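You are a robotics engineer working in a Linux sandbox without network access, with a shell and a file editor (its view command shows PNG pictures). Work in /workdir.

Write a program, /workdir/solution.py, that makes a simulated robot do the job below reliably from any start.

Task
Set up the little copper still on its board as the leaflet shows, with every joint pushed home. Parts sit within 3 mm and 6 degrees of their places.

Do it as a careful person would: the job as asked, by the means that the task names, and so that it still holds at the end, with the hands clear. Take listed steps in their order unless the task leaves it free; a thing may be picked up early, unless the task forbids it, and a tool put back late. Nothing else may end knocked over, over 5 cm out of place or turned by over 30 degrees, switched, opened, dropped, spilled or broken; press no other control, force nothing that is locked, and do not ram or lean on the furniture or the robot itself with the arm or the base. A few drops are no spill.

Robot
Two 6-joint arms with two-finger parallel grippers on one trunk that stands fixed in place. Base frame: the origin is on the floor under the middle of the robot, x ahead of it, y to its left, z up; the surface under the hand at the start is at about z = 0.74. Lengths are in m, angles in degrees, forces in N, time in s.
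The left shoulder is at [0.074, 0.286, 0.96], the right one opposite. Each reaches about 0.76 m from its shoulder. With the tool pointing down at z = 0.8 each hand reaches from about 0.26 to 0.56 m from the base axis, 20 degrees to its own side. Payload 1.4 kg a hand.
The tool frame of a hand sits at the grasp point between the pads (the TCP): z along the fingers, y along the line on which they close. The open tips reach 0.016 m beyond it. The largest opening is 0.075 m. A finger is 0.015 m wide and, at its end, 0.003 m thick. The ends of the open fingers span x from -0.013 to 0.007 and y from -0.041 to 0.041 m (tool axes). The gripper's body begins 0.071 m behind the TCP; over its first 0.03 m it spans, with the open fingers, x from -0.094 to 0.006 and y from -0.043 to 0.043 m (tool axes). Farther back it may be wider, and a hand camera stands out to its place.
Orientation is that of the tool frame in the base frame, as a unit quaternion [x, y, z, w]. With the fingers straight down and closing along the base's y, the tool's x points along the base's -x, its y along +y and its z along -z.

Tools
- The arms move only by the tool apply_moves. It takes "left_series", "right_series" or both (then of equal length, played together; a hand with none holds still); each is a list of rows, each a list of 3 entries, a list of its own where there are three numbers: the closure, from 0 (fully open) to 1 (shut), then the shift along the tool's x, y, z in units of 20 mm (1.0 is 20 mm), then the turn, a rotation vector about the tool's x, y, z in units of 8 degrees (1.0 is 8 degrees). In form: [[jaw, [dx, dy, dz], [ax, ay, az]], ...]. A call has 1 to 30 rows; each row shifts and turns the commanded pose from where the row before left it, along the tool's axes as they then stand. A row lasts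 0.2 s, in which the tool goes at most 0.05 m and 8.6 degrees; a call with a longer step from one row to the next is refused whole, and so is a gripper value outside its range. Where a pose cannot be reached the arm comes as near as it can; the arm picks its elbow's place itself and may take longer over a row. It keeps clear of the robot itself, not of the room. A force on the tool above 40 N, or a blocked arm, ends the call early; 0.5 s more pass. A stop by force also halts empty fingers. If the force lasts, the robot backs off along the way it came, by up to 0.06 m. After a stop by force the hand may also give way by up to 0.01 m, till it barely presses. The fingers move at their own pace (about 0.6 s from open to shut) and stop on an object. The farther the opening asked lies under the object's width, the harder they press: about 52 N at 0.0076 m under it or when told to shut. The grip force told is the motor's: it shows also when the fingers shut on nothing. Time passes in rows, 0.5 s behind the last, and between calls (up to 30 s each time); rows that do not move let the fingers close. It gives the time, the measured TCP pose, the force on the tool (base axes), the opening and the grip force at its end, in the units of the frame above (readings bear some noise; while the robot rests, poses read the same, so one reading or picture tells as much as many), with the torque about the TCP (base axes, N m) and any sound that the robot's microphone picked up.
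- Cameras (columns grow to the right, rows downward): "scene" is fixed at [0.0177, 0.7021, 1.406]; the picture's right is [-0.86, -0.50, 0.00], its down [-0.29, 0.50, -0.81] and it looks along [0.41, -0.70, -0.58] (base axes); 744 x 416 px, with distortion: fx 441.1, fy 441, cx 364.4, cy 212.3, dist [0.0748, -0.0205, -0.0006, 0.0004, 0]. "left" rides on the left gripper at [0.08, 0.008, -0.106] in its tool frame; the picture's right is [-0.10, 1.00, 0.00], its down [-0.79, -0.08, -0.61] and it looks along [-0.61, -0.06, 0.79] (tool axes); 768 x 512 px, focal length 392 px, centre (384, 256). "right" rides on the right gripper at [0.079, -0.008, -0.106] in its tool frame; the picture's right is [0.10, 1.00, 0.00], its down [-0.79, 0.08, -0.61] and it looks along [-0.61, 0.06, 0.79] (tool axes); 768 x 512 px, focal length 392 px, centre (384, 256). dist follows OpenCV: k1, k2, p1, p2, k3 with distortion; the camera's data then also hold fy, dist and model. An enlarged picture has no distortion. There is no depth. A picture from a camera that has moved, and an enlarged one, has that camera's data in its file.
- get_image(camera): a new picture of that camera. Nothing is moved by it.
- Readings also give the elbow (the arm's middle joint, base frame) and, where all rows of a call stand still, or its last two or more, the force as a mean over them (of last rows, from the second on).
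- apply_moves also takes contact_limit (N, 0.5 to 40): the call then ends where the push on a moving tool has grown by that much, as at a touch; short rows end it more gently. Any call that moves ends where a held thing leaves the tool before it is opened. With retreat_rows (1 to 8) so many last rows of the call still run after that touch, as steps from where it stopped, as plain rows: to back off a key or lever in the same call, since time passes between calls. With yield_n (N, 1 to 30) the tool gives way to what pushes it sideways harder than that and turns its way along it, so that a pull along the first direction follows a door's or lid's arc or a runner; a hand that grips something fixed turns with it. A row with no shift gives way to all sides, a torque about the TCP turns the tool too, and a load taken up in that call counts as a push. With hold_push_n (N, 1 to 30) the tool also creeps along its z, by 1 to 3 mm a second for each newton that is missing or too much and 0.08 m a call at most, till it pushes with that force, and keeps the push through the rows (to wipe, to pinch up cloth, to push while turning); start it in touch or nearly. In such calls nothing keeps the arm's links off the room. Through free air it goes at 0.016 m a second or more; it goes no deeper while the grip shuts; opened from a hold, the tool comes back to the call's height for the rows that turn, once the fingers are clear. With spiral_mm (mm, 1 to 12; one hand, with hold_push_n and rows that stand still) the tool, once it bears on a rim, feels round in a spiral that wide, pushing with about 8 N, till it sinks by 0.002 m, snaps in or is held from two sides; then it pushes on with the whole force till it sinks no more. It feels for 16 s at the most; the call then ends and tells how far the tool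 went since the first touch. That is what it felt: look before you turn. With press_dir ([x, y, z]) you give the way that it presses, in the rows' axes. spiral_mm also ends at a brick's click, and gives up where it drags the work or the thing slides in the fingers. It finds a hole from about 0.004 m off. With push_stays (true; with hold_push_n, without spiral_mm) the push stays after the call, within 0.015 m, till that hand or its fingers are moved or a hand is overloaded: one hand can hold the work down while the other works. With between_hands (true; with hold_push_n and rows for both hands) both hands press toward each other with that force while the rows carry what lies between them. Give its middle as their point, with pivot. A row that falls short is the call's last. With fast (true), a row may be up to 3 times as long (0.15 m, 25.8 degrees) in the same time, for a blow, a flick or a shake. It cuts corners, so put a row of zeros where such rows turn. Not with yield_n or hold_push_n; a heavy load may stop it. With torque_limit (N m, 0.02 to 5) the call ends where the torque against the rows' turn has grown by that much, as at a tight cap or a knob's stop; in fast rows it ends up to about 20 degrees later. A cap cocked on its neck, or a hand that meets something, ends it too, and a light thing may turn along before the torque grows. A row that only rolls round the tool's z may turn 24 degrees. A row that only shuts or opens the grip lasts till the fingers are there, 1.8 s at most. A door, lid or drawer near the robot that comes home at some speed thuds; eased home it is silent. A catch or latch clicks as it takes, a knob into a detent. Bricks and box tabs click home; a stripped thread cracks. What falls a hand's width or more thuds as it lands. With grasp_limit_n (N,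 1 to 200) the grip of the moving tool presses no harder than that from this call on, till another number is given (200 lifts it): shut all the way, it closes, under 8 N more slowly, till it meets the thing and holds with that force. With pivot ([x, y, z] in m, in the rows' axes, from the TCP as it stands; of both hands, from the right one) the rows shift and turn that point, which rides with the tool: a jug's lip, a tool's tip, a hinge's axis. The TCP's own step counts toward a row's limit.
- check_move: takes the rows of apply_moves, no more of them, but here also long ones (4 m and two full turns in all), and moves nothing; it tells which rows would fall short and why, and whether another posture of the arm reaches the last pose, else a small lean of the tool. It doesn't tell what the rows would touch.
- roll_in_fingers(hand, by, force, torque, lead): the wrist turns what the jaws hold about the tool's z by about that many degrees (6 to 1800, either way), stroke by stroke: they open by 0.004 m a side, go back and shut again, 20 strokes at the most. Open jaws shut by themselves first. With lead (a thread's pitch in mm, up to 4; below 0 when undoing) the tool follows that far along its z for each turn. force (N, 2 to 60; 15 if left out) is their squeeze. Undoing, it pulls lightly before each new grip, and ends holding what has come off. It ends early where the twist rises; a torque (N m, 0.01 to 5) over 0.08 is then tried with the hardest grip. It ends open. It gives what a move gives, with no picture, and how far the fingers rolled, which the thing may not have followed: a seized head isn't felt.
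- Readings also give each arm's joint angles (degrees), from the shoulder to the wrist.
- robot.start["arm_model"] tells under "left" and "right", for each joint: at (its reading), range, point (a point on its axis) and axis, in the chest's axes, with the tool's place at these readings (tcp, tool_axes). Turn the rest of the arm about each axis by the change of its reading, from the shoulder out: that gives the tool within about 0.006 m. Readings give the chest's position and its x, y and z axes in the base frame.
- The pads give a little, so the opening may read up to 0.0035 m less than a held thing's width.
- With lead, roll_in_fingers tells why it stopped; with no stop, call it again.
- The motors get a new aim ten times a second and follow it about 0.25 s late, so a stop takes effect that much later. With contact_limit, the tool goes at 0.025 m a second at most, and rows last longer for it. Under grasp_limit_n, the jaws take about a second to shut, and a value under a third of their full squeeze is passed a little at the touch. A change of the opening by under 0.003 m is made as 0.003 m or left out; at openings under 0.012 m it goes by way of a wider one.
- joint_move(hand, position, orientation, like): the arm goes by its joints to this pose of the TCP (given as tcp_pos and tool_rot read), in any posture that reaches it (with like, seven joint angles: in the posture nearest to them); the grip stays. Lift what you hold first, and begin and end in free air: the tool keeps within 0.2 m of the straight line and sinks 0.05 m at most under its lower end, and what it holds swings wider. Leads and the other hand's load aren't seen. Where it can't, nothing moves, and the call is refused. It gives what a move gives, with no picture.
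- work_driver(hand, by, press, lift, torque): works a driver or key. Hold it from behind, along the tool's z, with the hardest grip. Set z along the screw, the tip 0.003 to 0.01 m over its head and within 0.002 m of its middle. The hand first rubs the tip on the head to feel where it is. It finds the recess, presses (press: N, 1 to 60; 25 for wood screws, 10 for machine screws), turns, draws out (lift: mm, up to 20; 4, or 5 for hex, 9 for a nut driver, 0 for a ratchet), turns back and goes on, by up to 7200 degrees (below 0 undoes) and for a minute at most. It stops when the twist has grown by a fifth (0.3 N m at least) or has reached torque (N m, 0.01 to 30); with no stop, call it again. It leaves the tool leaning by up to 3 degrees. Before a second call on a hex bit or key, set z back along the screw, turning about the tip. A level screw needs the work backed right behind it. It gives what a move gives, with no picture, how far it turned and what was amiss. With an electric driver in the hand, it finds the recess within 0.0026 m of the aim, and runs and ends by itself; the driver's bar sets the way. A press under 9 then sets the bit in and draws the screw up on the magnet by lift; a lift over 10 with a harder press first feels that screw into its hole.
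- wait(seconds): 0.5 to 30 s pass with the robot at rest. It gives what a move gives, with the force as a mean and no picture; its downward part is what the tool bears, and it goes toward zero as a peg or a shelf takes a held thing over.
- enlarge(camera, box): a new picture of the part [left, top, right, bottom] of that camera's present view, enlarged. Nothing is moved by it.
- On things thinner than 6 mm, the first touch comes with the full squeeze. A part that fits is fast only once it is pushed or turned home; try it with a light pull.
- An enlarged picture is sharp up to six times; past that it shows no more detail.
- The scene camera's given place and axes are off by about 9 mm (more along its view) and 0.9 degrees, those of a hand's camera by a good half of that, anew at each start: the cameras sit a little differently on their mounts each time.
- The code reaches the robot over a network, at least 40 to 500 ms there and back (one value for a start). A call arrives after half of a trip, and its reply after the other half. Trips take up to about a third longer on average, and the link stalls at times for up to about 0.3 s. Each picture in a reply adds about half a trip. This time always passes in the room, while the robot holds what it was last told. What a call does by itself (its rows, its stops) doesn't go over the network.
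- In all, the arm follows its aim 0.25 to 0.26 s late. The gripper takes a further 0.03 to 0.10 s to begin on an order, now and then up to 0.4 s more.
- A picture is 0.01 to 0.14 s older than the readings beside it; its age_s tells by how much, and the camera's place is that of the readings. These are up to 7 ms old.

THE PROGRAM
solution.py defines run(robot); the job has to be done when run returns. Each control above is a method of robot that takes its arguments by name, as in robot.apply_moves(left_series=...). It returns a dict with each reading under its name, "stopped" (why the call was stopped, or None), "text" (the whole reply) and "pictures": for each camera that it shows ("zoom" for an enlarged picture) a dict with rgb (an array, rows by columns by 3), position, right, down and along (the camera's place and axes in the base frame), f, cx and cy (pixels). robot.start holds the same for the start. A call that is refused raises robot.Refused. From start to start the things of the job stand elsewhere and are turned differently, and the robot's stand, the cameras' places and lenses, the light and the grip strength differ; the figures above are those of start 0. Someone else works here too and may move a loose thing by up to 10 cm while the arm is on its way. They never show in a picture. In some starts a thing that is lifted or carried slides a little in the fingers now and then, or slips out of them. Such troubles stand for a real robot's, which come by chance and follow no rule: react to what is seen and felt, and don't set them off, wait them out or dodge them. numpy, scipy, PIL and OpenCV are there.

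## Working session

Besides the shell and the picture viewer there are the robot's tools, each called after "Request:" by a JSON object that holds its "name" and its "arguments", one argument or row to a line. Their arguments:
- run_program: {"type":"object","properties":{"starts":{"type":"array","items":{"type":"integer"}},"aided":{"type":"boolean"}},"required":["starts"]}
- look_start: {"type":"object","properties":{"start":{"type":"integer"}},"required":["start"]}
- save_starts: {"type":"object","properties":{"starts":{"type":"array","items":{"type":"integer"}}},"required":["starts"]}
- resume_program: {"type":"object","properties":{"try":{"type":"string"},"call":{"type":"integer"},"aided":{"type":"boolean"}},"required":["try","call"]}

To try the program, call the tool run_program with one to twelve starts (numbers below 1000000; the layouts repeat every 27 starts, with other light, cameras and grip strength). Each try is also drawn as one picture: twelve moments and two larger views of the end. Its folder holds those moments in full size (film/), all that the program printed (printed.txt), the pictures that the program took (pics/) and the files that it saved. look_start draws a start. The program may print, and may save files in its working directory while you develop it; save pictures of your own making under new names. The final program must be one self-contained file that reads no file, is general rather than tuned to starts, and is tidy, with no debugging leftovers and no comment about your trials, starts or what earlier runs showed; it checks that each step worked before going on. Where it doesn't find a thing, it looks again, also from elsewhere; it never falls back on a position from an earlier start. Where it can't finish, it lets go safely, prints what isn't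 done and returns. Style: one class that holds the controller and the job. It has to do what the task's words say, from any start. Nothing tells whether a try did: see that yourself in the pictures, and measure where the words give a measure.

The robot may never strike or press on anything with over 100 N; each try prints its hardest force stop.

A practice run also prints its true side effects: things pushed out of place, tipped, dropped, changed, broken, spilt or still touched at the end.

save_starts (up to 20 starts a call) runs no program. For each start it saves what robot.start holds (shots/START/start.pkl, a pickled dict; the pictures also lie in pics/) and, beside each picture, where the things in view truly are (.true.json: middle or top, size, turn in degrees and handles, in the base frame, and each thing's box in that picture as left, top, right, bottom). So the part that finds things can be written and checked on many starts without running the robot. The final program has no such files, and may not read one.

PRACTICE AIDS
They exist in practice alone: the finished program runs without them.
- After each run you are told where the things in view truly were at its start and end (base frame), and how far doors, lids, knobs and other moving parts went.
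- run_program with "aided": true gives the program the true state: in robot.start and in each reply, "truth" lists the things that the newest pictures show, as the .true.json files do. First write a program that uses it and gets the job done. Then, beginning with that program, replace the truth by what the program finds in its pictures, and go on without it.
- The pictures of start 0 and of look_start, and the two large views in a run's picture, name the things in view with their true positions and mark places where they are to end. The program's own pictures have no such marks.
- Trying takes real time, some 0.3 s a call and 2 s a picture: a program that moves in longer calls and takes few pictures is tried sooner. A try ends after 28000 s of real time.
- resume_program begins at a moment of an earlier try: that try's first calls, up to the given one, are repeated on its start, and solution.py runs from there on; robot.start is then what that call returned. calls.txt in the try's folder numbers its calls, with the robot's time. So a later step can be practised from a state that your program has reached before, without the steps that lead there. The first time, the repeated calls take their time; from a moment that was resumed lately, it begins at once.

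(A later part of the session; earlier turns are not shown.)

```bash
cd /workdir; cat src/30_geom.py src/40_vision.py
```

```text
# ---------------------------------------------------------------- poses

def norm(v):
    return np.linalg.norm(v, axis=-1)


def unit(v):
    return v / (np.linalg.norm(v, axis=-1, keepdims=True) + 1e-12)


def dot(a, b):
    return np.einsum("...i,...i->...", a, b)


def turn(vector):
    return Rotation.from_rotvec(np.reshape(vector, (-1, 3))).as_matrix().reshape(np.shape(vector)[:-1] + (3, 3))


def rotvec(matrix):
    return Rotation.from_matrix(matrix).as_rotvec()


def rot(axis, angle):
    """Rotation matrices about axis 0, 1 or 2, for one angle or an array of them."""
    angle = np.asarray(angle, float)
    out = np.zeros(angle.shape + (3, 3))
    a, b = (axis + 1) % 3, (axis + 2) % 3
    out[..., axis, axis] = 1
    out[..., a, a] = out[..., b, b] = np.cos(angle)
    out[..., b, a] = np.sin(angle)
    out[..., a, b] = -np.sin(angle)
    return out


def pose(rotation=np.eye(3), position=(0.0, 0.0, 0.0)):
    rotation, position = np.asarray(rotation, float), np.asarray(position, float)
    out = np.zeros(np.broadcast_shapes(rotation.shape[:-2], position.shape[:-1]) + (4, 4))
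    out[..., :3, :3], out[..., :3, 3], out[..., 3, 3] = rotation, position, 1
    return out


def inverse(frame):
    back = np.swapaxes(frame[..., :3, :3], -1, -2)
    return pose(back, -np.einsum("...ij,...j->...i", back, frame[..., :3, 3]))


def apply(frame, points):
    return points @ np.swapaxes(frame[..., :3, :3], -1, -2) + frame[..., None, :3, 3]


def shifted(frame, offset):
    return pose(frame[..., :3, :3], frame[..., :3, 3] + offset)


def nudged(frame, step):
    """The frame shifted and turned about its own origin, along the base's axes."""
    return pose(turn(step[..., 3:]) @ frame[..., :3, :3], frame[..., :3, 3] + step[..., :3])


def difference(frame, other):
    """The step by which nudged() takes other to frame."""
    return np.r_[frame[:3, 3] - other[:3, 3], rotvec(frame[:3, :3] @ other[:3, :3].T)]


def carried(offset):
    """The matrix that gives, for a step of a frame, the step of a frame fixed to it at this offset."""
    return np.block([[np.eye(3), np.cross(np.eye(3), offset).T], [np.zeros((3, 3)), np.eye(3)]])


def swing(a, b):
    """The smallest rotation that takes direction a to direction b."""
    axis = np.cross(a, b)
    return turn(unit(axis if norm(axis) > 1e-9 else np.roll(a, 1)) * np.arctan2(norm(axis), a @ b))


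def thinned(points, spacing):
    return points[np.unique(np.round(points / spacing), axis=0, return_index=True)[1]]


def standing(x, y, yaw=0.0, height=0.0):
    return pose(rot(2, yaw), (x, y, TABLE_Z + height))


def yaw_of(frame):
    return np.arctan2(frame[..., 1, 0], frame[..., 0, 0])


def lean_of(frame):
    return np.arccos(np.clip(frame[..., 2, 2], -1, 1))


def wrap(angle):
    return (angle + np.pi) % (2 * np.pi) - np.pi


# ---------------------------------------------------------------- shapes

def lathe_edges(centre, outline, rounding, kind, spacing):
    """Edge samples of a turned piece: its circular edges, and circles that carry its contour."""
    creases, contours = [], []
    corner = np.array(outline, float)
    side = np.roll(corner, -1, 0) - corner
    normal = unit(np.c_[side[:, 1], -side[:, 0]])
    for i, (r, z) in enumerate(corner):
        if kind == "hole" and r > corner[:, 0].min() + 0.5:
            continue
        before, after = normal[i - 1], normal[i]
        if r > 0:
            bend = np.arctan2(before[0] * after[1] - before[1] * after[0], before @ after)
            radius = rounding if bend > 0 else 0.0
            middle = (r, z) - radius * (before + after) / (1 + before @ after)
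            phi = np.linspace(0, 2 * np.pi, max(12, int(2 * np.pi * r / spacing)), endpoint=False)
            out = np.c_[np.cos(phi), np.sin(phi), 0 * phi]
            lift = lambda v: v[0] * out + v[1] * UP
            inner = 0.0 if kind == "coil" else np.clip(abs(bend) / DEG / 60 - 0.4, 0, 1) * (1.0 if bend > 0 else 0.5)
            creases.append(np.c_[lift(middle) + (*centre, 0), np.cross(UP, out), lift(before), lift(after),
                                 np.tile([radius, 2 * np.pi * r / len(phi), inner, bend > 0], (len(phi), 1))])
        if after[0] > 0.05 and kind != "hole":
            count = max(1, int(norm(side[i]) / spacing + 0.5))
            for k in range(count):
                r_k, z_k = corner[i] + side[i] * (k + 0.5) / count
                contours.append([*centre, z_k, *UP, r_k, *after, norm(side[i]) / count])
    return creases, contours


def hull_edges(hull, rounding, spacing):
    creases = []
    for i, (face, others) in enumerate(zip(hull.simplices, hull.neighbors)):
        for k, j in enumerate(others):
            before, after = hull.equations[i, :3], hull.equations[j, :3]
            if j > i and before @ after < 0.9999:
                a, b = hull.points[np.delete(face, k)]
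                count = max(1, int(norm(b - a) / spacing))
                along = a + np.outer((np.arange(count) + 0.5) / count, b - a)
                inner = 0.5 * (before @ after < 0.8) / (1 + rounding)
                creases.append(np.c_[along - rounding * (before + after) / (1 + before @ after), np.tile(
                    [*unit(b - a), *before, *after, rounding, norm(b - a) / count, inner, 1], (count, 1))])
    return creases


@lru_cache(None)
def lathe_field(outline):
    """Signed distance to a turned piece, over radius and height, in cells of 0.25 mm."""
    corner = np.array(outline, float)
    low = corner[:, 1].min() - 4
    mask = np.zeros((int(4 * (corner[:, 1].max() + 4 - low)), int(4 * (corner[:, 0].max() + 4))), np.uint8)
    cv2.fillPoly(mask, [np.int32(np.round((corner - (0, low)) * 64))], 1, shift=4)
    field = [cv2.distanceTransform(m, cv2.DIST_L2, cv2.DIST_MASK_PRECISE) for m in (1 - mask, mask)]
    return low, (field[0] - field[1] + mask) / 4


def piece_distance(piece, p):
    if piece[0] == "hull":
        return (p @ piece[1][:, :3].T + piece[1][:, 3]).max(-1)
    if piece[0] == "tube":
        line = np.array([(x, 0, z) for x, z in piece[1]])
        best = np.inf
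        for a, b in zip(line, line[1:]):
            along = np.clip((p - a) @ (b - a) / ((b - a) @ (b - a)), 0, 1)
            best = np.minimum(best, norm(p - a - along[..., None] * (b - a)))
        return best - piece[2]
    r = np.hypot(p[..., 0] - piece[1][0], p[..., 1] - piece[1][1])
    if piece[0] == "hole":
        return np.maximum(r - piece[2][0][0], piece[2][0][1] - 1 - p[..., 2])
    low, field = lathe_field(tuple(piece[2]))
    row, column = (p[..., 2] - low) * 4, r * 4
    row_in, column_in = np.clip(row, 0, field.shape[0] - 1), np.minimum(column, field.shape[1] - 1)
    return field[(row_in + 0.5).astype(int), (column_in + 0.5).astype(int)] + np.hypot(row - row_in, column - column_in) / 4


def distance(shape, points):
    """Signed distance (m) of points, given in the shape's own frame, from its surface."""
    best = np.inf
    for piece in shape.pieces:
        d = piece_distance(piece, points / MM)
        best = np.maximum(best, -d) if piece[0] == "hole" else np.minimum(best, d)
    return best * MM


def build_shape(spec):
    pieces, found = [], []
    for piece in spec:
        kind, contours, corners = piece[0], [], None
        if kind == "box":
            corners = [(x, y, z) for x, y, z in np.stack(np.meshgrid(*zip(piece[1], piece[2])), -1).reshape(-1, 3)]
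        if kind in ("box", "hull"):
            hull = ConvexHull(np.array(corners or piece[1], float))
            creases = hull_edges(hull, piece[-1], max(2.5, np.ptp(hull.points, axis=0).max() / 60))
            piece = ("hull", np.unique(hull.equations.round(6), axis=0))
        elif kind == "tube":
            line, creases = np.array([(x, 0, z) for x, z in piece[1]]), []
            for a, b in zip(line, line[1:]):
                count = max(1, int(norm(b - a) / 2.5))
                contours += [[*(a + (b - a) * (k + 0.5) / count), *unit(b - a), piece[2], 1, 0, norm(b - a) / count]
                             for k in range(count)]
        else:
            widest = max(r for r, _ in piece[2])
            creases, contours = lathe_edges(*piece[1:], kind, float(np.clip(widest / 12, 1.5, 4)))
        pieces.append(piece)
        found.append((np.vstack(creases or [np.zeros((0, 16))]), np.reshape(contours, (-1, 10)), 0.15 if kind == "coil" else 1.0))
    creases, contours = [], []
    for i, (crease, contour, trust) in enumerate(found):
        edge = crease[:, :3] + crease[:, 12:13] * unit(crease[:, 6:9] + crease[:, 9:12])
        bare = np.ones(len(crease), bool)
        for j, other in enumerate(pieces):
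            if j != i and other[0] != "hole" and pieces[i][0] != "hole":
                bare &= piece_distance(other, edge) > 0.4
        creases.append(np.c_[crease[bare], np.full(bare.sum(), trust)])
        contours.append(np.c_[contour, np.full(len(contour), trust)])
    creases, contours = np.vstack(creases), np.vstack(contours)
    creases[:, [0, 1, 2, 12, 13]] *= MM
    contours[:, [0, 1, 2, 6, 9]] *= MM
    skin = creases[:, :3] + creases[:, 12:13] * unit(creases[:, 6:9] + creases[:, 9:12])
    phi = np.linspace(0, 2 * np.pi, 16, endpoint=False)[:, None, None]
    across = unit(np.cross(contours[:, 3:6], (0, 1, 0)))
    hoops = contours[:, :3] + contours[:, 6:7] * (np.cos(phi) * across + np.sin(phi) * (0, 1, 0))
    skin = np.vstack([skin, hoops.reshape(-1, 3)])
    low, high = skin.min(0), skin.max(0)
    return Rec(pieces=pieces, creases=creases, contours=contours, skin=skin, coarse=thinned(skin, 8 * MM),
               low=low, high=high, middle=(low + high) / 2, radius=norm(skin - (low + high) / 2).max())


@lru_cache(None)
def shape_of(name):
    return build_shape(SHAPES[name.rstrip("0123456789")])


def outline_of(shape, eye):
    """The edges that a shape offers to an eye in its own frame, hidden ones included.

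    Gives points, normals across the edge, lengths as seen (0 for no edge), trust, and which are contours.
    """
    c = shape.creases
    ray = unit(eye - c[:, :3])
    across = np.cross(c[:, 3:6], ray)
    seen = norm(across) * c[:, 13]
    outward = unit(c[:, 6:9] + c[:, 9:12])
    across = unit(across) * np.sign(dot(across, outward) + 1e-12)[:, None]
    front1, front2 = dot(c[:, 6:9], ray), dot(c[:, 9:12], ray)
    rim = ((front1 > 0) != (front2 > 0)) & (c[:, 15] > 0)
    trust = np.where(rim, 1.0, c[:, 14] * ((front1 > 0) & (front2 > 0))) * c[:, 16]
    points = [c[:, :3] + c[:, 12:13] * np.where(rim[:, None], across, outward)]
    normals, lengths, trusts, rims = [across], [seen * (trust > 0)], [trust], [rim]
    c = shape.contours
    axis, to_eye = c[:, 3:6], eye - c[:, :3]
    height = dot(to_eye, axis)
    flat = to_eye - height[:, None] * axis
    cos = (c[:, 6] - c[:, 8] / c[:, 7] * height) / (norm(flat) + 1e-12)
    for sign in (1, -1):
        out = cos[:, None] * unit(flat) + sign * np.sqrt(np.clip(1 - cos ** 2, 0, 1))[:, None] * np.cross(axis, unit(flat))
        points.append(c[:, :3] + c[:, 6:7] * out)
        normals.append(c[:, 7:8] * out + c[:, 8:9] * axis)
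        slope = c[:, 7:8] * axis - c[:, 8:9] * out
        lengths.append(c[:, 9] * (abs(cos) < 1) * np.maximum(norm(np.cross(slope, unit(to_eye))), 0.3))
        trusts.append(c[:, 10])
        rims.append(np.ones(len(c), bool))
    return np.vstack(points), np.vstack(normals), np.concatenate(lengths), np.concatenate(trusts), np.concatenate(rims)


def blocked(shape, frame, points, eye, margin):
    """Which of the lines of sight from the points to the eye run through the shape."""
    back = inverse(frame)
    points, eye = apply(back, points), apply(back, eye[None])[0]
    ray, reach = unit(eye - points), norm(eye - points)
    ray = np.where(abs(ray) < 1e-9, 1e-9, ray)
    pad = max(margin, 0) + MM
    ends = np.stack([(shape.low - pad - points) / ray, (shape.high + pad - points) / ray])
    at, stop = np.maximum(ends.min(0).max(1), MM), np.minimum(ends.max(0).min(1), reach)
    hit = np.zeros(len(points), bool)
    todo = np.flatnonzero(at < stop)
    while len(todo):
        steps = at[todo, None] + np.arange(6) * 1.2 * MM
        d = distance(shape, points[todo, None] + steps[..., None] * ray[todo, None]) - margin
        hit[todo] = d.min(1) < 0
        at[todo] = steps[:, -1] + np.maximum(d[:, -1] * 0.7, 1.2 * MM)
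        todo = todo[~hit[todo] & (at[todo] < stop[todo])]
    return hit


# ---------------------------------------------------------------- pictures

def spread(shift, lean, height=None, yaw=None):
    return np.diag(np.square([shift, shift, height or shift, lean, lean, yaw or lean]))


def body(frame, prior=None, parent=None):
    """A pose that a fit may change. mean is where it is expected and prior the covariance of that,
    both in the frame of the parent body if there is one. Without a prior it is fixed."""
    mean = frame.copy() if parent is None else inverse(parent.pose) @ frame
    return Rec(pose=frame.copy(), mean=mean, prior=prior, parent=parent, cov=prior)


def fixed(bodies):
    return {name: body(b.pose) for name, b in bodies.items()}


def camera_pose(picture):
    axes = np.column_stack([picture["right"], picture["down"], picture["along"]])
    return pose(Rotation.from_matrix(axes).as_matrix(), picture["position"])


def make_view(picture, carrier, mount=np.eye(4)):
    """A picture made ready for fitting; its camera sits at mount on the body carrier."""
    rgb = np.asarray(picture["rgb"])
    image = cv2.GaussianBlur(rgb.astype(np.float32), (0, 0), 0.7)
    red, green, blue = cv2.split(cv2.GaussianBlur(image, (0, 0), 0.6))
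    bluish = np.minimum((blue - red) / (blue + red + 30), 1.6 * (green - red) / (green + red + 30))
    table = bluish > 0.15
    usual, bright = (np.median(bluish[table]), np.median(blue[table])) if table.mean() > 0.02 else (0.3, 130.0)
    table = np.clip((bluish / usual - 0.25) / 0.3, 0, 1) * np.clip((blue / bright - 0.25) / 0.15, 0, 1)
    return Rec(image=image, table=table.astype(np.float32), size=np.array(rgb.shape[1::-1]), f=picture["f"],
               centre=np.array([picture["cx"], picture["cy"]]) - 0.5, carrier=carrier, mount=mount,
               hidden=np.zeros(rgb.shape[:2], np.uint8), screens=[], grain=None)


def lens_of(view):
    return view.carrier.pose @ view.mount


def project(view, points):
    local = apply(inverse(lens_of(view)), points)
    return view.centre + view.f * local[..., :2] / np.maximum(local[..., 2:], 1e-4), local[..., 2]


def sight(view, pixels):
    """Directions, in the base frame, of the lines of sight through pixels."""
    rays = np.c_[(np.reshape(pixels, (-1, 2)) - view.centre) / view.f, np.ones(np.size(pixels) // 2)]
    return unit(rays @ lens_of(view)[:3, :3].T)


def on_level(view, pixels, height):
    rays, eye = sight(view, pixels), lens_of(view)[:3, 3]
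    return eye + rays * ((height - eye[2]) / np.minimum(rays[:, 2], -1e-3))[:, None]


def in_picture(view, pixels, depth, border=3):
    inside = (depth > 0.02) & (pixels >= border).all(-1) & (pixels < view.size - border - 1).all(-1)
    at = np.clip(pixels, 0, view.size - 1).astype(int)
    return inside & (view.hidden[at[..., 1], at[..., 0]] == 0)


def cover(view, mask, points, radius=0.0):
    """Paints into the mask the convex outline of points, or of balls of that radius round them."""
    local = apply(inverse(lens_of(view)), points)
    if radius:
        local = (local[:, None] + radius * BALL).reshape(-1, 3)
    if local[:, 2].max() > 0.01:
        pixels = view.centre + view.f * local[:, :2] / np.maximum(local[:, 2:], 0.01)
        cv2.fillConvexPoly(mask, cv2.convexHull(np.int32(np.clip(pixels, -9000, 9000))), 1)


def visible_edges(view, name, frame, others=()):
    """The model edges of a thing that the view shows; others are (name, pose, margin) that may hide them."""
    shape, eye = shape_of(name), lens_of(view)[:3, 3]
    points, normals, lengths, trust, rim = outline_of(shape, apply(inverse(frame), eye[None])[0])
    world = apply(frame, points)
    keep = np.flatnonzero((lengths > 0) & in_picture(view, *project(view, world)))
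    start = world[keep] + 0.3 * MM * rim[keep, None] * (normals[keep] @ frame[:3, :3].T)
    for other, place, margin in [(name, frame, -0.25 * MM), *others, *view.screens]:
        other = shape_of(other)
        middle = apply(place, other.middle[None])[0]
        if len(keep) and (norm(np.cross(middle - eye, unit(start - eye))) < other.radius + margin).any():
            free = ~blocked(other, place, start, eye, margin)
            keep, start = keep[free], start[free]
    return Rec(name=name, index=keep, points=points[keep], normals=normals[keep], lengths=lengths[keep],
               trust=trust[keep], rim=rim[keep])


def edges_in_view(view, edges, frame):
    """Pixels, normals in the picture and lengths in pixels of model edges."""
    world = apply(frame, edges.points)
    pixels, depth = project(view, world)
    normal = unit((edges.normals @ frame[:3, :3].T @ lens_of(view)[:3, :3])[:, :2])
    return pixels, normal, edges.lengths * view.f / np.maximum(depth, 0.02)


def pick(image, pixels):
    flat = pixels.reshape(len(pixels), -1, 2).astype(np.float32)
    out = cv2.remap(image, flat, None, cv2.INTER_LINEAR, borderMode=cv2.BORDER_REPLICATE)
    return out.reshape(pixels.shape[:-1] + image.shape[2:])


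def find_edges(view, pixels, normal, rim, reach):
    """Looks across each model edge for the picture's edge: its offset in pixels and how clear it is."""
    half = int(np.ceil(2.5 * reach)) + 3
    across = np.arange(-half, half + 1.0)
    tangent = normal[:, ::-1] * (1, -1)
    grid = (pixels[:, None, None] + across[:, None, None] * normal[:, None, None]
            + np.array([-2.0, 0.0, 2.0])[:, None] * tangent[:, None, None])
    strip = pick(view.image, grid)
    line = strip.mean(2)
    step = norm(line[:, 2:] - line[:, :-2])
    askew = norm(strip[:, 1:-1, 2] - strip[:, 1:-1, 0]) / 2
    floor = 4 + 0.045 * norm(line[:, 1:-1])
    clear = np.clip(step ** 2 - 3 * askew ** 2, 0, None) / (step ** 2 + floor ** 2)
    table = pick(view.table, grid[:, :, 1])
    inner, outer = table[:, :-4], table[:, 4:]
    clear = clear[:, 1:-1] * np.where(rim[:, None], (1 - 0.85 * inner) * (1 + 0.7 * np.clip(outer - inner, 0, 1)), 1 - 0.7 * inner * outer)
    left, middle, right = step[:, :-2], step[:, 1:-1], step[:, 2:]
    offset = across[2:-2] + np.clip(0.5 * (left - right) / np.minimum(left - 2 * middle + right, -1e-6), -0.5, 0.5)
    merit = clear * ((middle >= left) & (middle > right)) * np.exp(-0.5 * (offset / reach) ** 2)
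    best = (merit * (middle / (middle.max(1, keepdims=True) + 1e-6)) ** 0.3).argmax(1)
    rows = np.arange(len(best))
    return offset[rows, best], np.minimum(clear[rows, best], 1.3) * (merit[rows, best] > 0)


def grain_of(view, blur):
    """The direction of the picture's edges at doubled angle, and its table share, both blurred."""
    if view.grain is None:
        gx, gy = (cv2.Sobel(view.image, cv2.CV_32F, *order) / 4 for order in ((1, 0), (0, 1)))
        xx, yy, xy = dot(gx, gx), dot(gy, gy), dot(gx, gy)
        scale = xx + yy + (6 + 0.06 * norm(view.image)) ** 2
        view.grain = {0: np.dstack([(xx - yy) / scale, 2 * xy / scale, view.table]).astype(np.float32)}
    if blur not in view.grain:
        view.grain[blur] = cv2.GaussianBlur(view.grain[0], (0, 0), blur)
        view.grain[blur][..., :2] *= max(1.0, blur / 1.3)
    return view.grain[blur]


def match_scores(view, pixels, normal, weight, rim, blur):
    """How well model edges lie on the picture's edges, for each of several placings of them."""
    grain, normal = grain_of(view, blur), np.broadcast_to(normal, pixels.shape)
    here, nx, ny = pick(grain, pixels), normal[..., 0], normal[..., 1]
    score = here[..., 0] * (nx * nx - ny * ny) + here[..., 1] * 2 * nx * ny
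    if rim.any():
        inner, outer = (pick(grain, pixels[:, rim] + side * (1.5 + blur) * normal[:, rim])[..., 2] for side in (-1, 1))
        score[:, rim] += 0.5 * outer * (1 - inner) - 0.5 * inner
    return (score * in_picture(view, pixels, 1.0, 0)) @ weight / (weight.sum() + 1e-9)


def pose_scores(view, edges, frames, blur):
    """The same for several poses of one thing."""
    some = slice(None, None, max(1, len(edges.index) // 200))
    pixels, _ = project(view, apply(frames, edges.points[some]))
    normal = unit((edges.normals[some] @ np.swapaxes(frames[:, :3, :3], 1, 2) @ lens_of(view)[:3, :3])[..., :2])
    return match_scores(view, pixels, normal, (edges.lengths * edges.trust)[some], edges.rim[some], blur)


def best_shift(view, pixels, normal, weight, rim, reach, blur=1):
    """The shift within reach (pixels) that lays model edges best on the picture's, and its score."""
    every = max(1, len(pixels) // 350)
    pixels, *edges = (a[::every] for a in (pixels, normal, weight, rim))
    best, score = np.zeros(2), 0.0
    for blur in sorted({blur, min(blur, 2), 1}, reverse=True):
        span = np.arange(-int(reach / blur + 1), int(reach / blur + 1) + 1) * float(blur)
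        shifts = np.stack(np.meshgrid(span, span), -1).reshape(-1, 2)
        shifts = shifts[norm(shifts) <= reach + blur]
        scores = match_scores(view, pixels + best + shifts[:, None], *edges, blur)
        k = (scores - 0.03 * (norm(shifts) / (reach + blur)) ** 2).argmax()
        best, score, reach = best + shifts[k], scores[k], 1.5 * blur
    return best, score


def edge_rows(view, edges, frame, reach):
    """One equation for each edge found: its slope in the base frame, its offset and its weight."""
    pixels, normal, length = edges_in_view(view, edges, frame)
    offset, clear = find_edges(view, pixels, normal, edges.rim, reach)
    world = apply(frame, edges.points)
    depth = np.maximum(project(view, world)[1], 0.02)
    slope = np.c_[normal * view.f, -dot(normal, pixels - view.centre)] / depth[:, None] @ lens_of(view)[:3, :3].T
    noise = np.hypot(0.35, 0.12 * MM * view.f / depth)
    share = np.minimum(length / 6, 1) * edges.trust
    return Rec(world=world, slope=slope, offset=offset, noise=noise, share=share, clear=clear,
               weight=share * clear / noise ** 2 / 6)


def in_sight(view, name, frame):
    """Whether a thing may reach into the picture."""
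    shape = shape_of(name)
    pixel, depth = project(view, apply(frame, shape.middle[None]))
    reach = 1.5 * view.f * shape.radius / max(depth[0] - shape.radius, 0.01)
    return depth[0] > -shape.radius and (pixel > -reach).all() and (pixel < view.size + reach).all()


def prior_rows(free, slot):
    """The normal equations of what is expected of the free bodies."""
    matrix, vector = np.zeros((6 * len(free),) * 2), np.zeros(6 * len(free))
    for b in free:
        slope, expected, axes = np.zeros((6, 6 * len(free))), b.mean, np.eye(6)
        slope[:, slot[id(b)]] = np.eye(6)
        if b.parent is not None:
            expected, axes = b.parent.pose @ b.mean, np.kron(np.eye(2), b.parent.pose[:3, :3])
            if id(b.parent) in slot:
                slope[:, slot[id(b.parent)]] = -carried(b.pose[:3, 3] - b.parent.pose[:3, 3])
        weighted = slope.T @ axes @ np.linalg.inv(b.prior) @ axes.T
        matrix += weighted @ slope
        vector += weighted @ difference(expected, b.pose)
    return matrix, vector


def fit(views, things, reaches, others=None):
    """Moves the free bodies of views and things till the model edges lie on the pictures' edges.

    things and others map names to bodies; the others only hide. The edges are sought within each of reaches
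    (pixels) in turn. Gives, for each view's number and name, the length (pixels) of edge that should show
    and the share of it that was found in its place.
    """
    bodies = {id(b): b for b in [view.carrier for view in views] + list(things.values())}
    free = [b for b in bodies.values() if b.prior is not None]
    slot = {id(b): slice(6 * i, 6 * i + 6) for i, b in enumerate(free)}
    shown, support = {}, {}
    for count, reach in enumerate(reaches):
        rows = []
        for k, view in enumerate(views):
            if count in (0, len(reaches) // 2):
                near = {n: b for n, b in {**(others or {}), **things}.items() if in_sight(view, n, b.pose)}
                for name in [n for n in near if n in things]:
                    screens = [(n, b.pose, 0.2 * MM) for n, b in near.items() if n != name]
                    shown[k, name] = visible_edges(view, name, things[name].pose, screens)
            for name, thing in things.items():
                if (k, name) in shown and len(shown[k, name].index) > 3:
                    row = edge_rows(view, shown[k, name], thing.pose, reach)
                    row.key, row.columns, parts = (k, name), [], [np.zeros((len(row.offset), 0))]
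                    for b, sign in ((thing, 1), (view.carrier, -1)):
                        if id(b) in slot:
                            row.columns += range(slot[id(b)].start, slot[id(b)].stop)
                            parts.append(sign * np.c_[row.slope, np.cross(row.world - b.pose[:3, 3], row.slope)])
                    row.jacobian = np.hstack(parts)
                    rows.append(row)
        expected, step = prior_rows(free, slot), np.zeros(6 * len(free))
        for _ in range(3):
            matrix, vector = (a.copy() for a in expected)
            for row in rows:
                miss = (row.offset - row.jacobian @ step[row.columns]) / np.maximum(0.6 * reach, 1.3 * row.noise)
                weighted = row.jacobian.T * (row.weight / (1 + miss ** 2) ** 2)
                matrix[np.ix_(row.columns, row.columns)] += weighted @ row.jacobian
                vector[row.columns] += weighted @ row.offset
            step = np.linalg.solve(matrix, vector)
        for b in free:
            b.pose = nudged(b.pose, step[slot[id(b)]])
    cov = np.linalg.inv(matrix)
    for b in free:
        b.cov = cov[slot[id(b)], slot[id(b)]]
        if id(b.parent) in slot:
            link = np.zeros((6, len(cov)))
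            link[:, slot[id(b)]], link[:, slot[id(b.parent)]] = np.eye(6), -carried(b.pose[:3, 3] - b.parent.pose[:3, 3])
            axes = np.kron(np.eye(2), b.parent.pose[:3, :3])
            b.cov = axes.T @ link @ cov @ link.T @ axes
    for row in rows:
        hit = (abs(row.offset - row.jacobian @ step[row.columns]) < 0.4 + 1.5 * row.noise) * np.minimum(row.clear * 2, 1)
        support[row.key] = (6 * row.share.sum(), row.share @ hit / row.share.sum())
    return support


def backing(support, name=None):
    """Of a fit's result: the length of a thing's edges that should show, and the share found."""
    length, share = np.array([(1e-6, 0.0)] + [v for key, v in support.items() if name in (None, key[1])]).T
    return length.sum(), length @ share / length.sum()


def aim(view, things, reach, blur):
    """Turns the view's camera so that the things, all together, fall best on the picture's edges."""
    parts = []
    for name, thing in things.items():
        if in_sight(view, name, thing.pose):
            edges = visible_edges(view, name, thing.pose)
            parts.append((*edges_in_view(view, edges, thing.pose), edges.trust, edges.rim))
    if sum(len(part[0]) for part in parts) > 10:
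        pixels, normal, length, trust, rim = (np.concatenate(a) for a in zip(*parts))
        shift, _ = best_shift(view, pixels, normal, length * trust, rim, reach, blur)
        lens, middle = lens_of(view), pixels.mean(0)
        lens[:3, :3] = swing(sight(view, middle + shift)[0], sight(view, middle)[0]) @ lens[:3, :3]
        view.carrier.pose = lens @ inverse(view.mount)
```

```bash
cd /workdir; cat src/50_arm.py src/60_parts.py src/70_find.py
```

```text
# ---------------------------------------------------------------- arms

SIDE = {"left": 1, "right": -1}
OTHER = {"left": "right", "right": "left"}
JOINT_LOW = np.array([-148, -88, 2, -88, 2, -118]) * DEG
JOINT_HIGH = np.array([173, 118, 175, 88, 178, 118]) * DEG
UPPER_ARM, FOREARM, ELBOW_SET = 0.264, np.hypot(0.245, 0.06), np.arctan2(0.06, 0.245)
WRIST_LINK = 0.074
WRIST_TO_TCP = np.array([0.044, 0.0, 0.1663])
TOOL_AHEAD = np.array([[0.0, 0, 1], [0, 1, 0], [-1, 0, 0]])
FOLDED = np.array([0, -15, 80, 70, 90, 0]) * DEG
PARKED = np.array([-55, -10, 90, 70, 90, 0]) * DEG
FULL_OPENING = 0.075
PLATFORM_X, PLATFORM_Z = 0.155, 0.91
FAR = 0.03
LOCAL_ERROR = spread(0.55 * MM, 0.13 * DEG)
HAND_BALLS = MM * np.array(
    [(x, y, -73, 19) for x in (-81, -57, -33, -9) for y in (-30, -10, 10, 30)] + [(-82, 0, -95, 24)]
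    + [(-44, 0, z, 37) for z in (-105, -135)] + [(x, 0, -121, 13) for x in (0, 20, 40, 60)]
    + [(83, y, -116, 25) for y in (-12, 12)], float)
LINK_BALLS = np.array([(t, 0.05) for t in np.arange(0, 1.01, 0.2)] + [(t, 0.045) for t in np.arange(1.2, 2.01, 0.2)]
                      + [(2.5, 0.042), (3, 0.042), (4, 0.045)])


def arm_foot(hand):
    return np.array([0.06, 0.3 * SIDE[hand], 0.96])


def bearing(hand, point):
    """Direction and distance of a point, in plan, from the foot of an arm."""
    offset = np.asarray(point)[..., :2] - arm_foot(hand)[:2]
    return np.arctan2(offset[..., 1], offset[..., 0]), norm(offset)


def tool_axes(heading, tilt, roll=0.0):
    """The tool leaning by tilt from straight down, its fingers toward heading."""
    return rot(2, heading) @ rot(1, np.pi / 2 - tilt) @ TOOL_AHEAD @ rot(2, roll)


def forward(hand, q):
    """For joint angles q: the tool's pose, and the places of shoulder, elbow, forearm end, wrist and wrist motor."""
    side = SIDE[hand]
    plane = rot(2, -side * q[..., 0])
    fore = q[..., 1] + q[..., 2] - ELBOW_SET
    pitch = q[..., 1] + q[..., 2] + q[..., 3] - np.pi / 2
    joints = [arm_foot(hand) + 0.02 * plane[..., 0]]
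    for length, angle in ((UPPER_ARM, q[..., 1]), (FOREARM, fore), (WRIST_LINK, pitch + np.pi / 2), (0.06, pitch)):
        joints.append(joints[-1] + length * (np.sin(angle)[..., None] * plane[..., 0] + np.cos(angle)[..., None] * UP))
    axes = plane @ rot(1, pitch) @ rot(2, side * (q[..., 4] - np.pi / 2)) @ rot(0, -side * q[..., 5]) @ TOOL_AHEAD
    return pose(axes, joints[3] + axes @ WRIST_TO_TCP), np.stack(joints, -2)


def backward(hand, tool):
    """Joint angles for tool poses, and the room (radians) left to the nearest limit; below 0 is out of reach."""
    side = SIDE[hand]
    wrist = tool[..., :3, 3] - tool[..., :3, :3] @ WRIST_TO_TCP - arm_foot(hand)
    heading = np.arctan2(wrist[..., 1], wrist[..., 0])
    a = rot(2, -heading) @ tool[..., :3, :3] @ TOOL_AHEAD.T
    pitch = wrap(np.arctan2(-a[..., 2, 0], a[..., 0, 0]) - np.pi / 2) + np.pi / 2
    sway, roll = np.arcsin(np.clip(a[..., 1, 0], -1, 1)), np.arctan2(-a[..., 1, 2], a[..., 1, 1])
    x = norm(wrist[..., :2]) - 0.02 - WRIST_LINK * np.cos(pitch)
    z = wrist[..., 2] + WRIST_LINK * np.sin(pitch)
    cos = (x * x + z * z - UPPER_ARM ** 2 - FOREARM ** 2) / (2 * UPPER_ARM * FOREARM)
    bend = np.arccos(np.clip(cos, -1, 1))
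    upper = np.arctan2(x, z) - np.arctan2(FOREARM * np.sin(bend), UPPER_ARM + FOREARM * np.cos(bend))
    elbow = bend + ELBOW_SET
    q = np.stack([-side * heading, upper, elbow, pitch - upper - elbow + np.pi / 2, np.pi / 2 + side * sway, -side * roll], -1)
    room = np.minimum(q - JOINT_LOW, JOINT_HIGH - q).min(-1)
    room = np.minimum(room, np.minimum(bend / 3, (70 * DEG - abs(sway))))
    room = np.minimum(room, (norm(wrist[..., :2]) - 0.05) * 5)
    return q, np.where(abs(cos) < 1, room, -1.0)


def fault_slopes(hand, q):
    """How far the tool is off its reading for each of an arm's possible faults, at their likely size."""
    tool, joints = forward(hand, q)
    tip, foot, axes = tool[..., :3, 3], arm_foot(hand), np.moveaxis(tool[..., :3, :3], -1, 0)
    shoulder, elbow, forearm, wrist, motor = np.moveaxis(joints, -2, 0)
    across = rot(2, -SIDE[hand] * q[..., 0])[..., 1]
    hinges = [(UP, foot, 0.5), (across, shoulder, 1.0), (across, elbow, 0.6), (across, forearm, 2.6),
              (unit(motor - wrist), wrist, 1.5), (axes[2], wrist, 1.6)]
    hinges += [(axis, foot, 0.8) for axis in np.eye(3)] + [(axis, tip, 0.4) for axis in axes]
    slides = [(axis, 7.0) for axis in np.eye(3)] + [(axis, 2.5) for axis in axes]
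    columns = [np.concatenate([np.cross(axis, tip - point), axis + 0 * tip], -1) * size * DEG for axis, point, size in hinges]
    columns += [np.concatenate([axis + 0 * tip, 0 * tip], -1) * size * MM for axis, size in slides]
    return np.stack(columns, -1)


def likeness(q, spell, sightings):
    """How much of the error that the faults leave unexplained a posture shares with sighted ones.

    A spell is a time with the same load, in which the error is more alike.
    """
    apart = (np.square(q[..., None, :] - np.reshape([s.q for s in sightings], (-1, 6))) * (1, 1, 1, 1, 1, 0.3)).sum(-1)
    return np.exp(-apart / 0.5) * np.array([1 + 2 * (s.spell == spell) for s in sightings])


def learn_faults(arm):
    """Regresses the arm's error on all the sightings of its true pose."""
    if arm.sightings:
        arm.slopes = np.vstack([fault_slopes(arm.hand, s.q) for s in arm.sightings])
        alike = np.array([likeness(s.q, s.spell, arm.sightings) for s in arm.sightings])
        noise = block_diag(*[s.noise for s in arm.sightings])
        arm.gain = np.linalg.inv(arm.slopes @ arm.slopes.T + np.kron(alike, LOCAL_ERROR) + noise)
        arm.weights = arm.gain @ np.concatenate([s.error for s in arm.sightings])


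def pose_error(arm, q):
    """The expected step from the tool's pose as read to its true pose."""
    local = likeness(q, arm.spell, arm.sightings) @ arm.weights.reshape(-1, 6) @ LOCAL_ERROR
    return fault_slopes(arm.hand, q) @ (arm.slopes.T @ arm.weights) + local


def pose_doubt(arm, q):
    slopes = fault_slopes(arm.hand, q)
    shared = slopes @ arm.slopes.T + np.kron(likeness(q, arm.spell, arm.sightings), LOCAL_ERROR)
    return slopes @ slopes.T + 3 * LOCAL_ERROR - shared @ arm.gain @ shared.T + spread(0.6 * MM, 0.15 * DEG)


def sighting(q, spell, reading, tool):
    """What the pictures alone told of a fitted tool's error."""
    sharp = np.linalg.inv(tool.cov)
    noise = np.linalg.inv(sharp - np.linalg.inv(tool.prior) + np.linalg.inv(spread(0.05, 10 * DEG)))
    error = difference(tool.mean, reading) + noise @ sharp @ difference(tool.pose, tool.mean)
    return Rec(q=q, spell=spell, error=error, noise=noise + spread(0.25 * MM, 0.07 * DEG))


def true_tool(arm, q):
    return nudged(forward(arm.hand, q)[0], pose_error(arm, q))


def order_for(arm, tool):
    """The pose to command so that the tool truly gets to these poses, its joint angles and their room."""
    order = tool
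    for _ in range(2):
        order = nudged(tool, -pose_error(arm, backward(arm.hand, order)[0]))
    return (order, *backward(arm.hand, order))


def strain(q, room):
    """A cost for postures near a limit or with a far turned wrist."""
    cost = 2 * np.clip(1 - room / (14 * DEG), 0, 1) ** 2 + 0.5 * (q[..., 4] - np.pi / 2) ** 2 + 0.12 * q[..., 5] ** 2
    return np.where((room > 2 * DEG) & (abs(q[..., 0]) < 105 * DEG), cost, np.inf)


def hand_pieces(tool, opening):
    """The hand as (shape name, pose) pairs."""
    return [("finger+", tool @ pose(position=(0, opening / 2, 0))),
            ("finger-", tool @ pose(position=(0, -opening / 2, 0))), ("palm", tool), ("lens", tool)]


@lru_cache(None)
def finger_points():
    points = []
    for z in (16, 13, 9, 5, 0, -6, -12, -19, -26, -33, -41, -49, -58):
        back, front, inner, outer = (np.interp(-z, -np.array(FINGER)[:, 0], column) for column in np.array(FINGER).T[1:])
        across = np.linspace(back, front, 2 + int((front - back) / (6 if z > -10 else 12)))
        points += [(x, y, z) for x in across for y in (inner, outer)]
    return np.array(points) * MM


def hand_balls(opening):
    """The hand as balls in the tool's frame, rows of x, y, z and radius; those of the fingers are points."""
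    finger = np.c_[finger_points() + (0, opening / 2, 0), np.zeros(len(finger_points()))]
    return np.vstack([HAND_BALLS, finger, finger * (1, -1, 1, 1)])


def link_balls(hand, q):
    """The arm's links as balls: first those of the upper arm."""
    joints = forward(hand, q)[1]
    share = np.array([np.interp(LINK_BALLS[:, 0], range(5), column) for column in np.eye(5)]).T
    centres = share @ joints
    return np.concatenate([centres, np.broadcast_to(LINK_BALLS[:, 1:], centres.shape[:-1] + (1,))], -1)


def placed_balls(frames, balls):
    centres = apply(frames, balls[:, :3])
    return np.concatenate([centres, np.broadcast_to(balls[:, 3:], centres.shape[:-1] + (1,))], -1)


def gap_to_things(balls, things):
    """The least gap (up to FAR) between each set of balls and the things, which are (name, pose) pairs."""
    flat = balls.reshape(-1, 4)
    gap, low, high = np.full(len(flat), FAR), flat[:, :3].min(0), flat[:, :3].max(0)
    for name, frame in things:
        shape = shape_of(name)
        middle = apply(frame, shape.middle[None])[0]
        if norm(middle - np.clip(middle, low, high)) < shape.radius + FAR + flat[:, 3].max():
            local = apply(inverse(frame), flat[:, :3])
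            near = np.flatnonzero(np.maximum(shape.low - local, local - shape.high).max(1) < FAR + flat[:, 3])
            if len(near):
                gap[near] = np.minimum(gap[near], distance(shape, local[near]) - flat[near, 3])
    return gap.reshape(balls.shape[:-1]).min(-1)


def gap_to_room(balls):
    """The same for the table and the platform that the arms stand on."""
    ahead, over = balls[..., 0] - PLATFORM_X, balls[..., 2] - PLATFORM_Z
    platform = np.hypot(np.maximum(ahead, 0), np.maximum(over, 0)) + np.minimum(np.maximum(ahead, over), 0)
    return (np.minimum(balls[..., 2] - TABLE_Z, platform) - balls[..., 3]).min(-1)


def gap_between(balls, others):
    apart = norm(balls[..., :, None, :3] - others[..., None, :, :3]) - balls[..., :, None, 3] - others[..., None, :, 3]
    return apart.min((-1, -2))


def hand_mask(view, opening, margin):
    """The pixels of a hand camera's view that its own hand covers."""
    mask = np.zeros(view.size[::-1], np.uint8)
    for name, frame in hand_pieces(view.carrier.pose, opening)[:2]:
        for piece in SHAPES[name]:
            cover(view, mask, apply(frame, np.array(piece[1]) * MM))
    for half, front in ((opening / MM / 2 + 25, -58), (52, -66)):
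        palm = [(x, y, z) for x in (-96, 6) for y in (-half, half) for z in (-85, front)]
        cover(view, mask, apply(view.carrier.pose, np.array(palm) * MM))
    return np.uint8(cv2.distanceTransform(1 - mask, cv2.DIST_L2, 3) <= margin * view.f / 0.11)


def rows_for(poses, jaw):
    """The rows of apply_moves that lead through commanded poses."""
    steps = inverse(poses[:-1]) @ poses[1:]
    return [[jaw, (step[:3, 3] / 0.02).tolist(), (rotvec(step[:3, :3]) / (8 * DEG)).tolist()] for step in steps]


def between(start, end, count):
    """Poses on the straight way from start to end, without start."""
    return nudged(start, np.outer(np.arange(1, count + 1) / count, difference(end, start)))


def paced(poses, pace, ease):
    """Poses, one for each row, along a way: no step is over pace, and the first and last steps are shorter."""
    steps = [difference(b, a) for a, b in zip(poses, poses[1:])]
    effort = np.r_[0, np.cumsum([max(norm(s[:3]) / pace, norm(s[3:]) / min(7 * DEG, 5 * pace), 1e-9) for s in steps])]
    count = int(np.ceil(effort[-1] + 2 * ease))
    speed = np.minimum(np.minimum(np.arange(1, count + 1), np.arange(count, 0, -1)) / (ease + 1), 1)
    at = np.interp(np.cumsum(speed) / speed.sum() * effort[-1], effort, np.arange(len(poses)))
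    index = np.minimum(at.astype(int), len(steps) - 1)
    return np.concatenate([poses[:1], nudged(poses[index], np.array(steps)[index] * (at - index)[:, None])])


# ---------------------------------------------------------------- the parts and how to hold them

def part(base, x, z, entry, over, push, grasps):
    """A part sits at (x, 0, z) on its base, the last entry mm of its way in a socket, and comes in from over mm above.

    push is the force (N) that takes it home. Grasps are (middle, closing direction, width, force, cost).
    """
    return Rec(base=base, seat=pose(position=(x * MM, 0, z * MM)), entry=entry * MM, over=over * MM, push=push, grasps=grasps)


X, Y = (1, 0, 0), (0, 1, 0)
ROUND_TUBE = [(0.151 * np.sin(a), np.cos(a), 0.989 * np.sin(a)) for a in np.arange(-75, 91, 15) * DEG]
PARTS = {
    "cup": part("board", 65, 18, 6.5, 35, 0, [((0, 0, 36), Y, 40.5, 22, 0)]),
    "burner": part("board", -65, 18, 6.5, 35, 0, [((0, 0, 14), Y, 44, 35, 0), ((0, 0, 16), Y, 44, 35, 0.3)]),
    "stand": part("board", 65, 18, 10, 65, 0, [((0, 0, 58), Y, 58, 40, 0)]
                  + [((x, 0, 56), Y, 58, 60, 0.7) for x in (-30, 30)] + [((x, 0, 58), X, 29, 60, 0.9) for x in (-31.5, 31.5)]),
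    "furnace": part("board", -65, 18, 6.5, 58, 0, [((0, 47.5, 47), Y, 7, 60, 0)]),
    "tub": part("stand", 0, 56.6, 7.5, 32, 0, [((0, 36.5, 72.5), Y, 5, 60, 0)]),
    "boiler": part("furnace", 0, 44, 8, 32, 0, [((0, 0, 70), Y, 56, 40, 0), ((0, 26.5, 71), Y, 3, 60, 1.5)]),
    "worm": part("tub", 0, 11.3, 11, 88, 30, [((0, 0, 75), Y, 21, 60, 0), ((0, 0, 45), Y, 44.5, 25, 1.0)]),
    "sieve": part("boiler", 0, 60.6, 15.5, 40, 0, [((0, 0, 25), Y, 14, 25, 0)]),
    "dome": part("boiler", 0, 68, 8, 48, 30, [((0, 0, 55), Y, 21, 60, 0), ((0, 0, 24), Y, 60, 60, 0.6)]),
    "neck": part("dome", 65, 28, 12, 36, 30, [((0, 0, 46), axis, 12, 60, 0.8 * abs(axis[2])) for axis in ROUND_TUBE]),
    "thermometer": part("neck", -43.2, 60, 13, 36, 25, [((0, 0, 18.5), Y, 30, 60, 0)]),
}
FIXTURES = ["board", "pipe holder", "block", "leaflet"]
SYMMETRY = {"board": 1, "pipe holder": 1, "leaflet": 1, "neck": 1, "stand": 2, "block": 4}
NECK_IN_HOLDER = pose(position=(0, 0, 6 * MM))
APPROACH, LIFT, CRUISE = 0.045, 0.035, 0.105
GOOD_ENOUGH = 4.5
GRIP_DOUBT = np.diag(np.square([2.5 * MM, 1.0 * MM, 2.5 * MM, 2.5 * DEG, 5 * DEG, 2.5 * DEG]))
GRIP_DRIFT = np.diag(np.square([0.7 * MM, 0.2 * MM, 0.7 * MM, 0.3 * DEG, 1 * DEG, 0.3 * DEG]))


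def twins(name, count):
    """The turns about its own axis that leave a part as it was; count of them if it is round."""
    return pose(rot(2, np.linspace(0, 2 * np.pi, SYMMETRY.get(name, count), endpoint=False)))


def open_width(width):
    return min(width + 0.016, FULL_OPENING)


def release_width(width):
    return min(width + 0.011, FULL_OPENING)


@lru_cache(None)
def grasps_of(name):
    """The tool poses, in a part's frame, in which the fingers hold it without touching it elsewhere."""
    grasps = []
    for middle, closing, width, force, cost in PARTS[name].grasps:
        for y in np.outer((1, -1) if name in SYMMETRY or middle[1] else (1,), closing):
            down = unit(y[2] * y - UP)
            for angle in np.arange(-170, 181, 10) * DEG:
                z = turn(angle * y) @ down
                axes = np.column_stack([np.cross(y, z), y, z])
                for depth, extra in ((6, 0.0), (9, 0.1), (12, 0.45)):
                    frame = pose(axes, (middle - axes @ (-3, 0, depth)) * MM)
                    openings = (width * MM + 3 * MM, (width * MM + open_width(width * MM)) / 2, open_width(width * MM))
                    gaps = [gap_to_things(placed_balls(frame, hand_balls(o)), [(name, np.eye(4))]) for o in openings]
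                    if gaps[0] > -0.8 * MM and min(gaps[1:]) > 1.2 * MM:
                        grasps.append(Rec(frame=frame, width=width * MM, force=force, middle=np.array(middle) * MM,
                                          cost=cost + extra + 0.5 * (1 + z[2])))
    return grasps


@lru_cache(None)
def resting_poses(name):
    """The poses, round the origin and at height 0, in which a part can lie on a table; upright comes first."""
    shape = shape_of(name)
    downs = {"stand": [-UP, UP, X, Y], "neck": [Y, np.negative(Y)]}.get(name, [-UP])
    if name not in SYMMETRY:
        around = -rot(1, np.arange(20, 181) * DEG)[:, :, 2]
        height = ((shape.skin - shape.skin.mean(0)) @ around.T).max(0)
        downs = downs + [around[k] for k in range(5, len(around)) if k == k - 5 + height[k - 5:k + 6].argmin()]
    frames = [pose(swing(np.array(down), -UP) if down[2] < 0.9999 else rot(0, np.pi)) for down in downs]
    return [shifted(f, -np.r_[apply(f, shape.middle[None])[0, :2], apply(f, shape.skin)[:, 2].min()]) for f in frames]


def way_in(tool):
    """The direction from which the open fingers come to a grasp: from above, along the pads."""
    return unit(UP - tool[2, 1] * tool[:3, 1] - 0.15 * tool[:3, 2])


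# ---------------------------------------------------------------- searching the table

# Poses from which the left hand surveys the table, mirrored for the right: x, y, z, heading, tilt.
SURVEY = [(0.29, 0.51, 0.95, -20, 5), (0.29, 0.32, 0.95, -40, -5), (0.45, 0.25, 0.95, -70, 0), (0.33, 0.10, 0.98, -25, 10),
          (0.31, 0.09, 0.98, 50, -5), (0.47, 0.10, 0.95, -20, 20), (0.53, 0.23, 0.95, 10, 25), (0.45, 0.46, 0.95, -10, 10),
          (0.46, 0.40, 0.95, 80, 5), (0.39, 0.47, 0.95, 90, -5), (0.27, 0.30, 0.97, 75, 0)]
CELL = 4 * MM
LEVELS = np.arange(3, 84, 9) * MM


def table_share(views, low, cells, known):
    """For a grid of levels over the table: in what share of the views the bare table shows through each cell."""
    total = np.zeros((len(LEVELS), cells[1], cells[0], 2), np.float32)
    x, y = np.meshgrid(low[0] + CELL * np.arange(cells[0]), low[1] + CELL * np.arange(cells[1]))
    for view in views:
        hidden = view.hidden.copy()
        for name, frame, *_ in view.screens + known:
            if in_sight(view, name, frame):
                cover(view, hidden, apply(frame, shape_of(name).coarse))
        layers = np.dstack([view.table * (1 - hidden), 1 - hidden]).astype(np.float32)
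        for k, level in enumerate(LEVELS):
            pixels, depth = project(view, np.stack([x, y, 0 * x + TABLE_Z + level], -1))
            weight = np.where(depth > 0.05, 0.16 / np.maximum(depth, 0.3) ** 2, 0)[..., None]
            total[k] += weight * cv2.remap(layers, np.clip(pixels, -9, 9000).astype(np.float32), None, cv2.INTER_LINEAR)
    return (total[..., 0] + 0.1) / (total[..., 1] + 0.2)


def likely_places(share, low, name, rest, count):
    """The poses, resting like rest, at which a thing would cover no table and have table round it; the best first."""
    shape, upright = shape_of(name), lean_of(rest) % np.pi < 0.01
    span = 2 * np.pi / (SYMMETRY.get(name, np.inf) if upright else 1)
    yaws = np.linspace(0, span, max(1, int(span / (10 * DEG))), endpoint=False)
    half = int((norm(apply(rest, shape.coarse)[:, :2]).max() + 0.014) / CELL)
    levels = LEVELS[LEVELS < apply(rest, shape.coarse)[:, 2].max()]
    z, y, x = np.meshgrid(levels, *[CELL * np.arange(-half, half + 1)] * 2, indexing="ij")
    gap = distance(shape, apply(inverse(rest), np.stack([x, y, z], -1).reshape(-1, 3))).reshape(x.shape)
    inside, shell = gap < 1.5 * MM, (gap > 4 * MM) & (gap < 13 * MM)
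    kernel = np.float32(shell / shell.sum() - 1.3 * inside / inside.sum())
    scores = []
    for yaw in yaws:
        turning = cv2.getRotationMatrix2D((half, half), -yaw / DEG, 1)
        scores.append(sum(cv2.filter2D(layer, -1, cv2.warpAffine(k, turning, k.shape), borderType=cv2.BORDER_REPLICATE)
                          for layer, k in zip(share, kernel)))
    scores, found = np.array(scores), []
    for _ in range(count):
        k, row, column = np.unravel_index(scores.argmax(), scores.shape)
        place = standing(low[0] + CELL * column, low[1] + CELL * row, yaws[k]) @ rest
        found.append((scores[k, row, column], place))
        alike = abs(wrap((yaws - yaws[k]) * 2 * np.pi / (span or 1))) < 1.0
        scores[alike, max(row - 4, 0):row + 5, max(column - 4, 0):column + 5] = -9
    return found


def on_table(frame, shift=1.0 * MM, yaw=1.0 * DEG):
    return body(frame, spread(shift, 0.15 * DEG, 0.25 * MM, yaw))


def try_place(views, name, frame, known):
    """Fits a thing near a pose on the table, with the cameras held. Gives how well it shows, and the pose."""
    middle = apply(frame, shape_of(name).middle[None])
    near = [(project(v, middle)[1][0], k) for k, v in enumerate(views) if in_picture(v, *project(v, middle), 10)[0]]
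    views = [Rec(**{**vars(views[k]), "carrier": body(views[k].carrier.pose)}) for _, k in sorted(near)[:4]]
    thing = on_table(frame, 0.01, 15 * DEG)
    support = fit(views, {name: thing}, (7, 6, 5, 4, 3, 2, 1.5), known)
    length, share = backing(support)
    return share * min(1.0, length / 120), thing.pose


def search(views, name, rests, known, middle=(0.48, 0.0), reach=(0.36, 0.76), count=4):
    """Looks in the views for a thing that rests on the table in one of these ways. Gives its support and pose."""
    low, cells = np.subtract(middle, reach), np.int32(2 * np.array(reach) / CELL)
    share = table_share(views, low, cells, [(n, b.pose) for n, b in known.items()])
    best = (0.0, None)
    for rest in rests:
        for score, frame in likely_places(share, low, name, rest, count):
            overlap = gap_to_things(np.pad(apply(frame, shape_of(name).coarse), ((0, 0), (0, 1))), [(n, b.pose) for n, b in known.items()])
            if score > 0.0 and overlap > -8 * MM:
                best = max(best, try_place(views, name, frame, known), key=lambda result: result[0])
    return best
```

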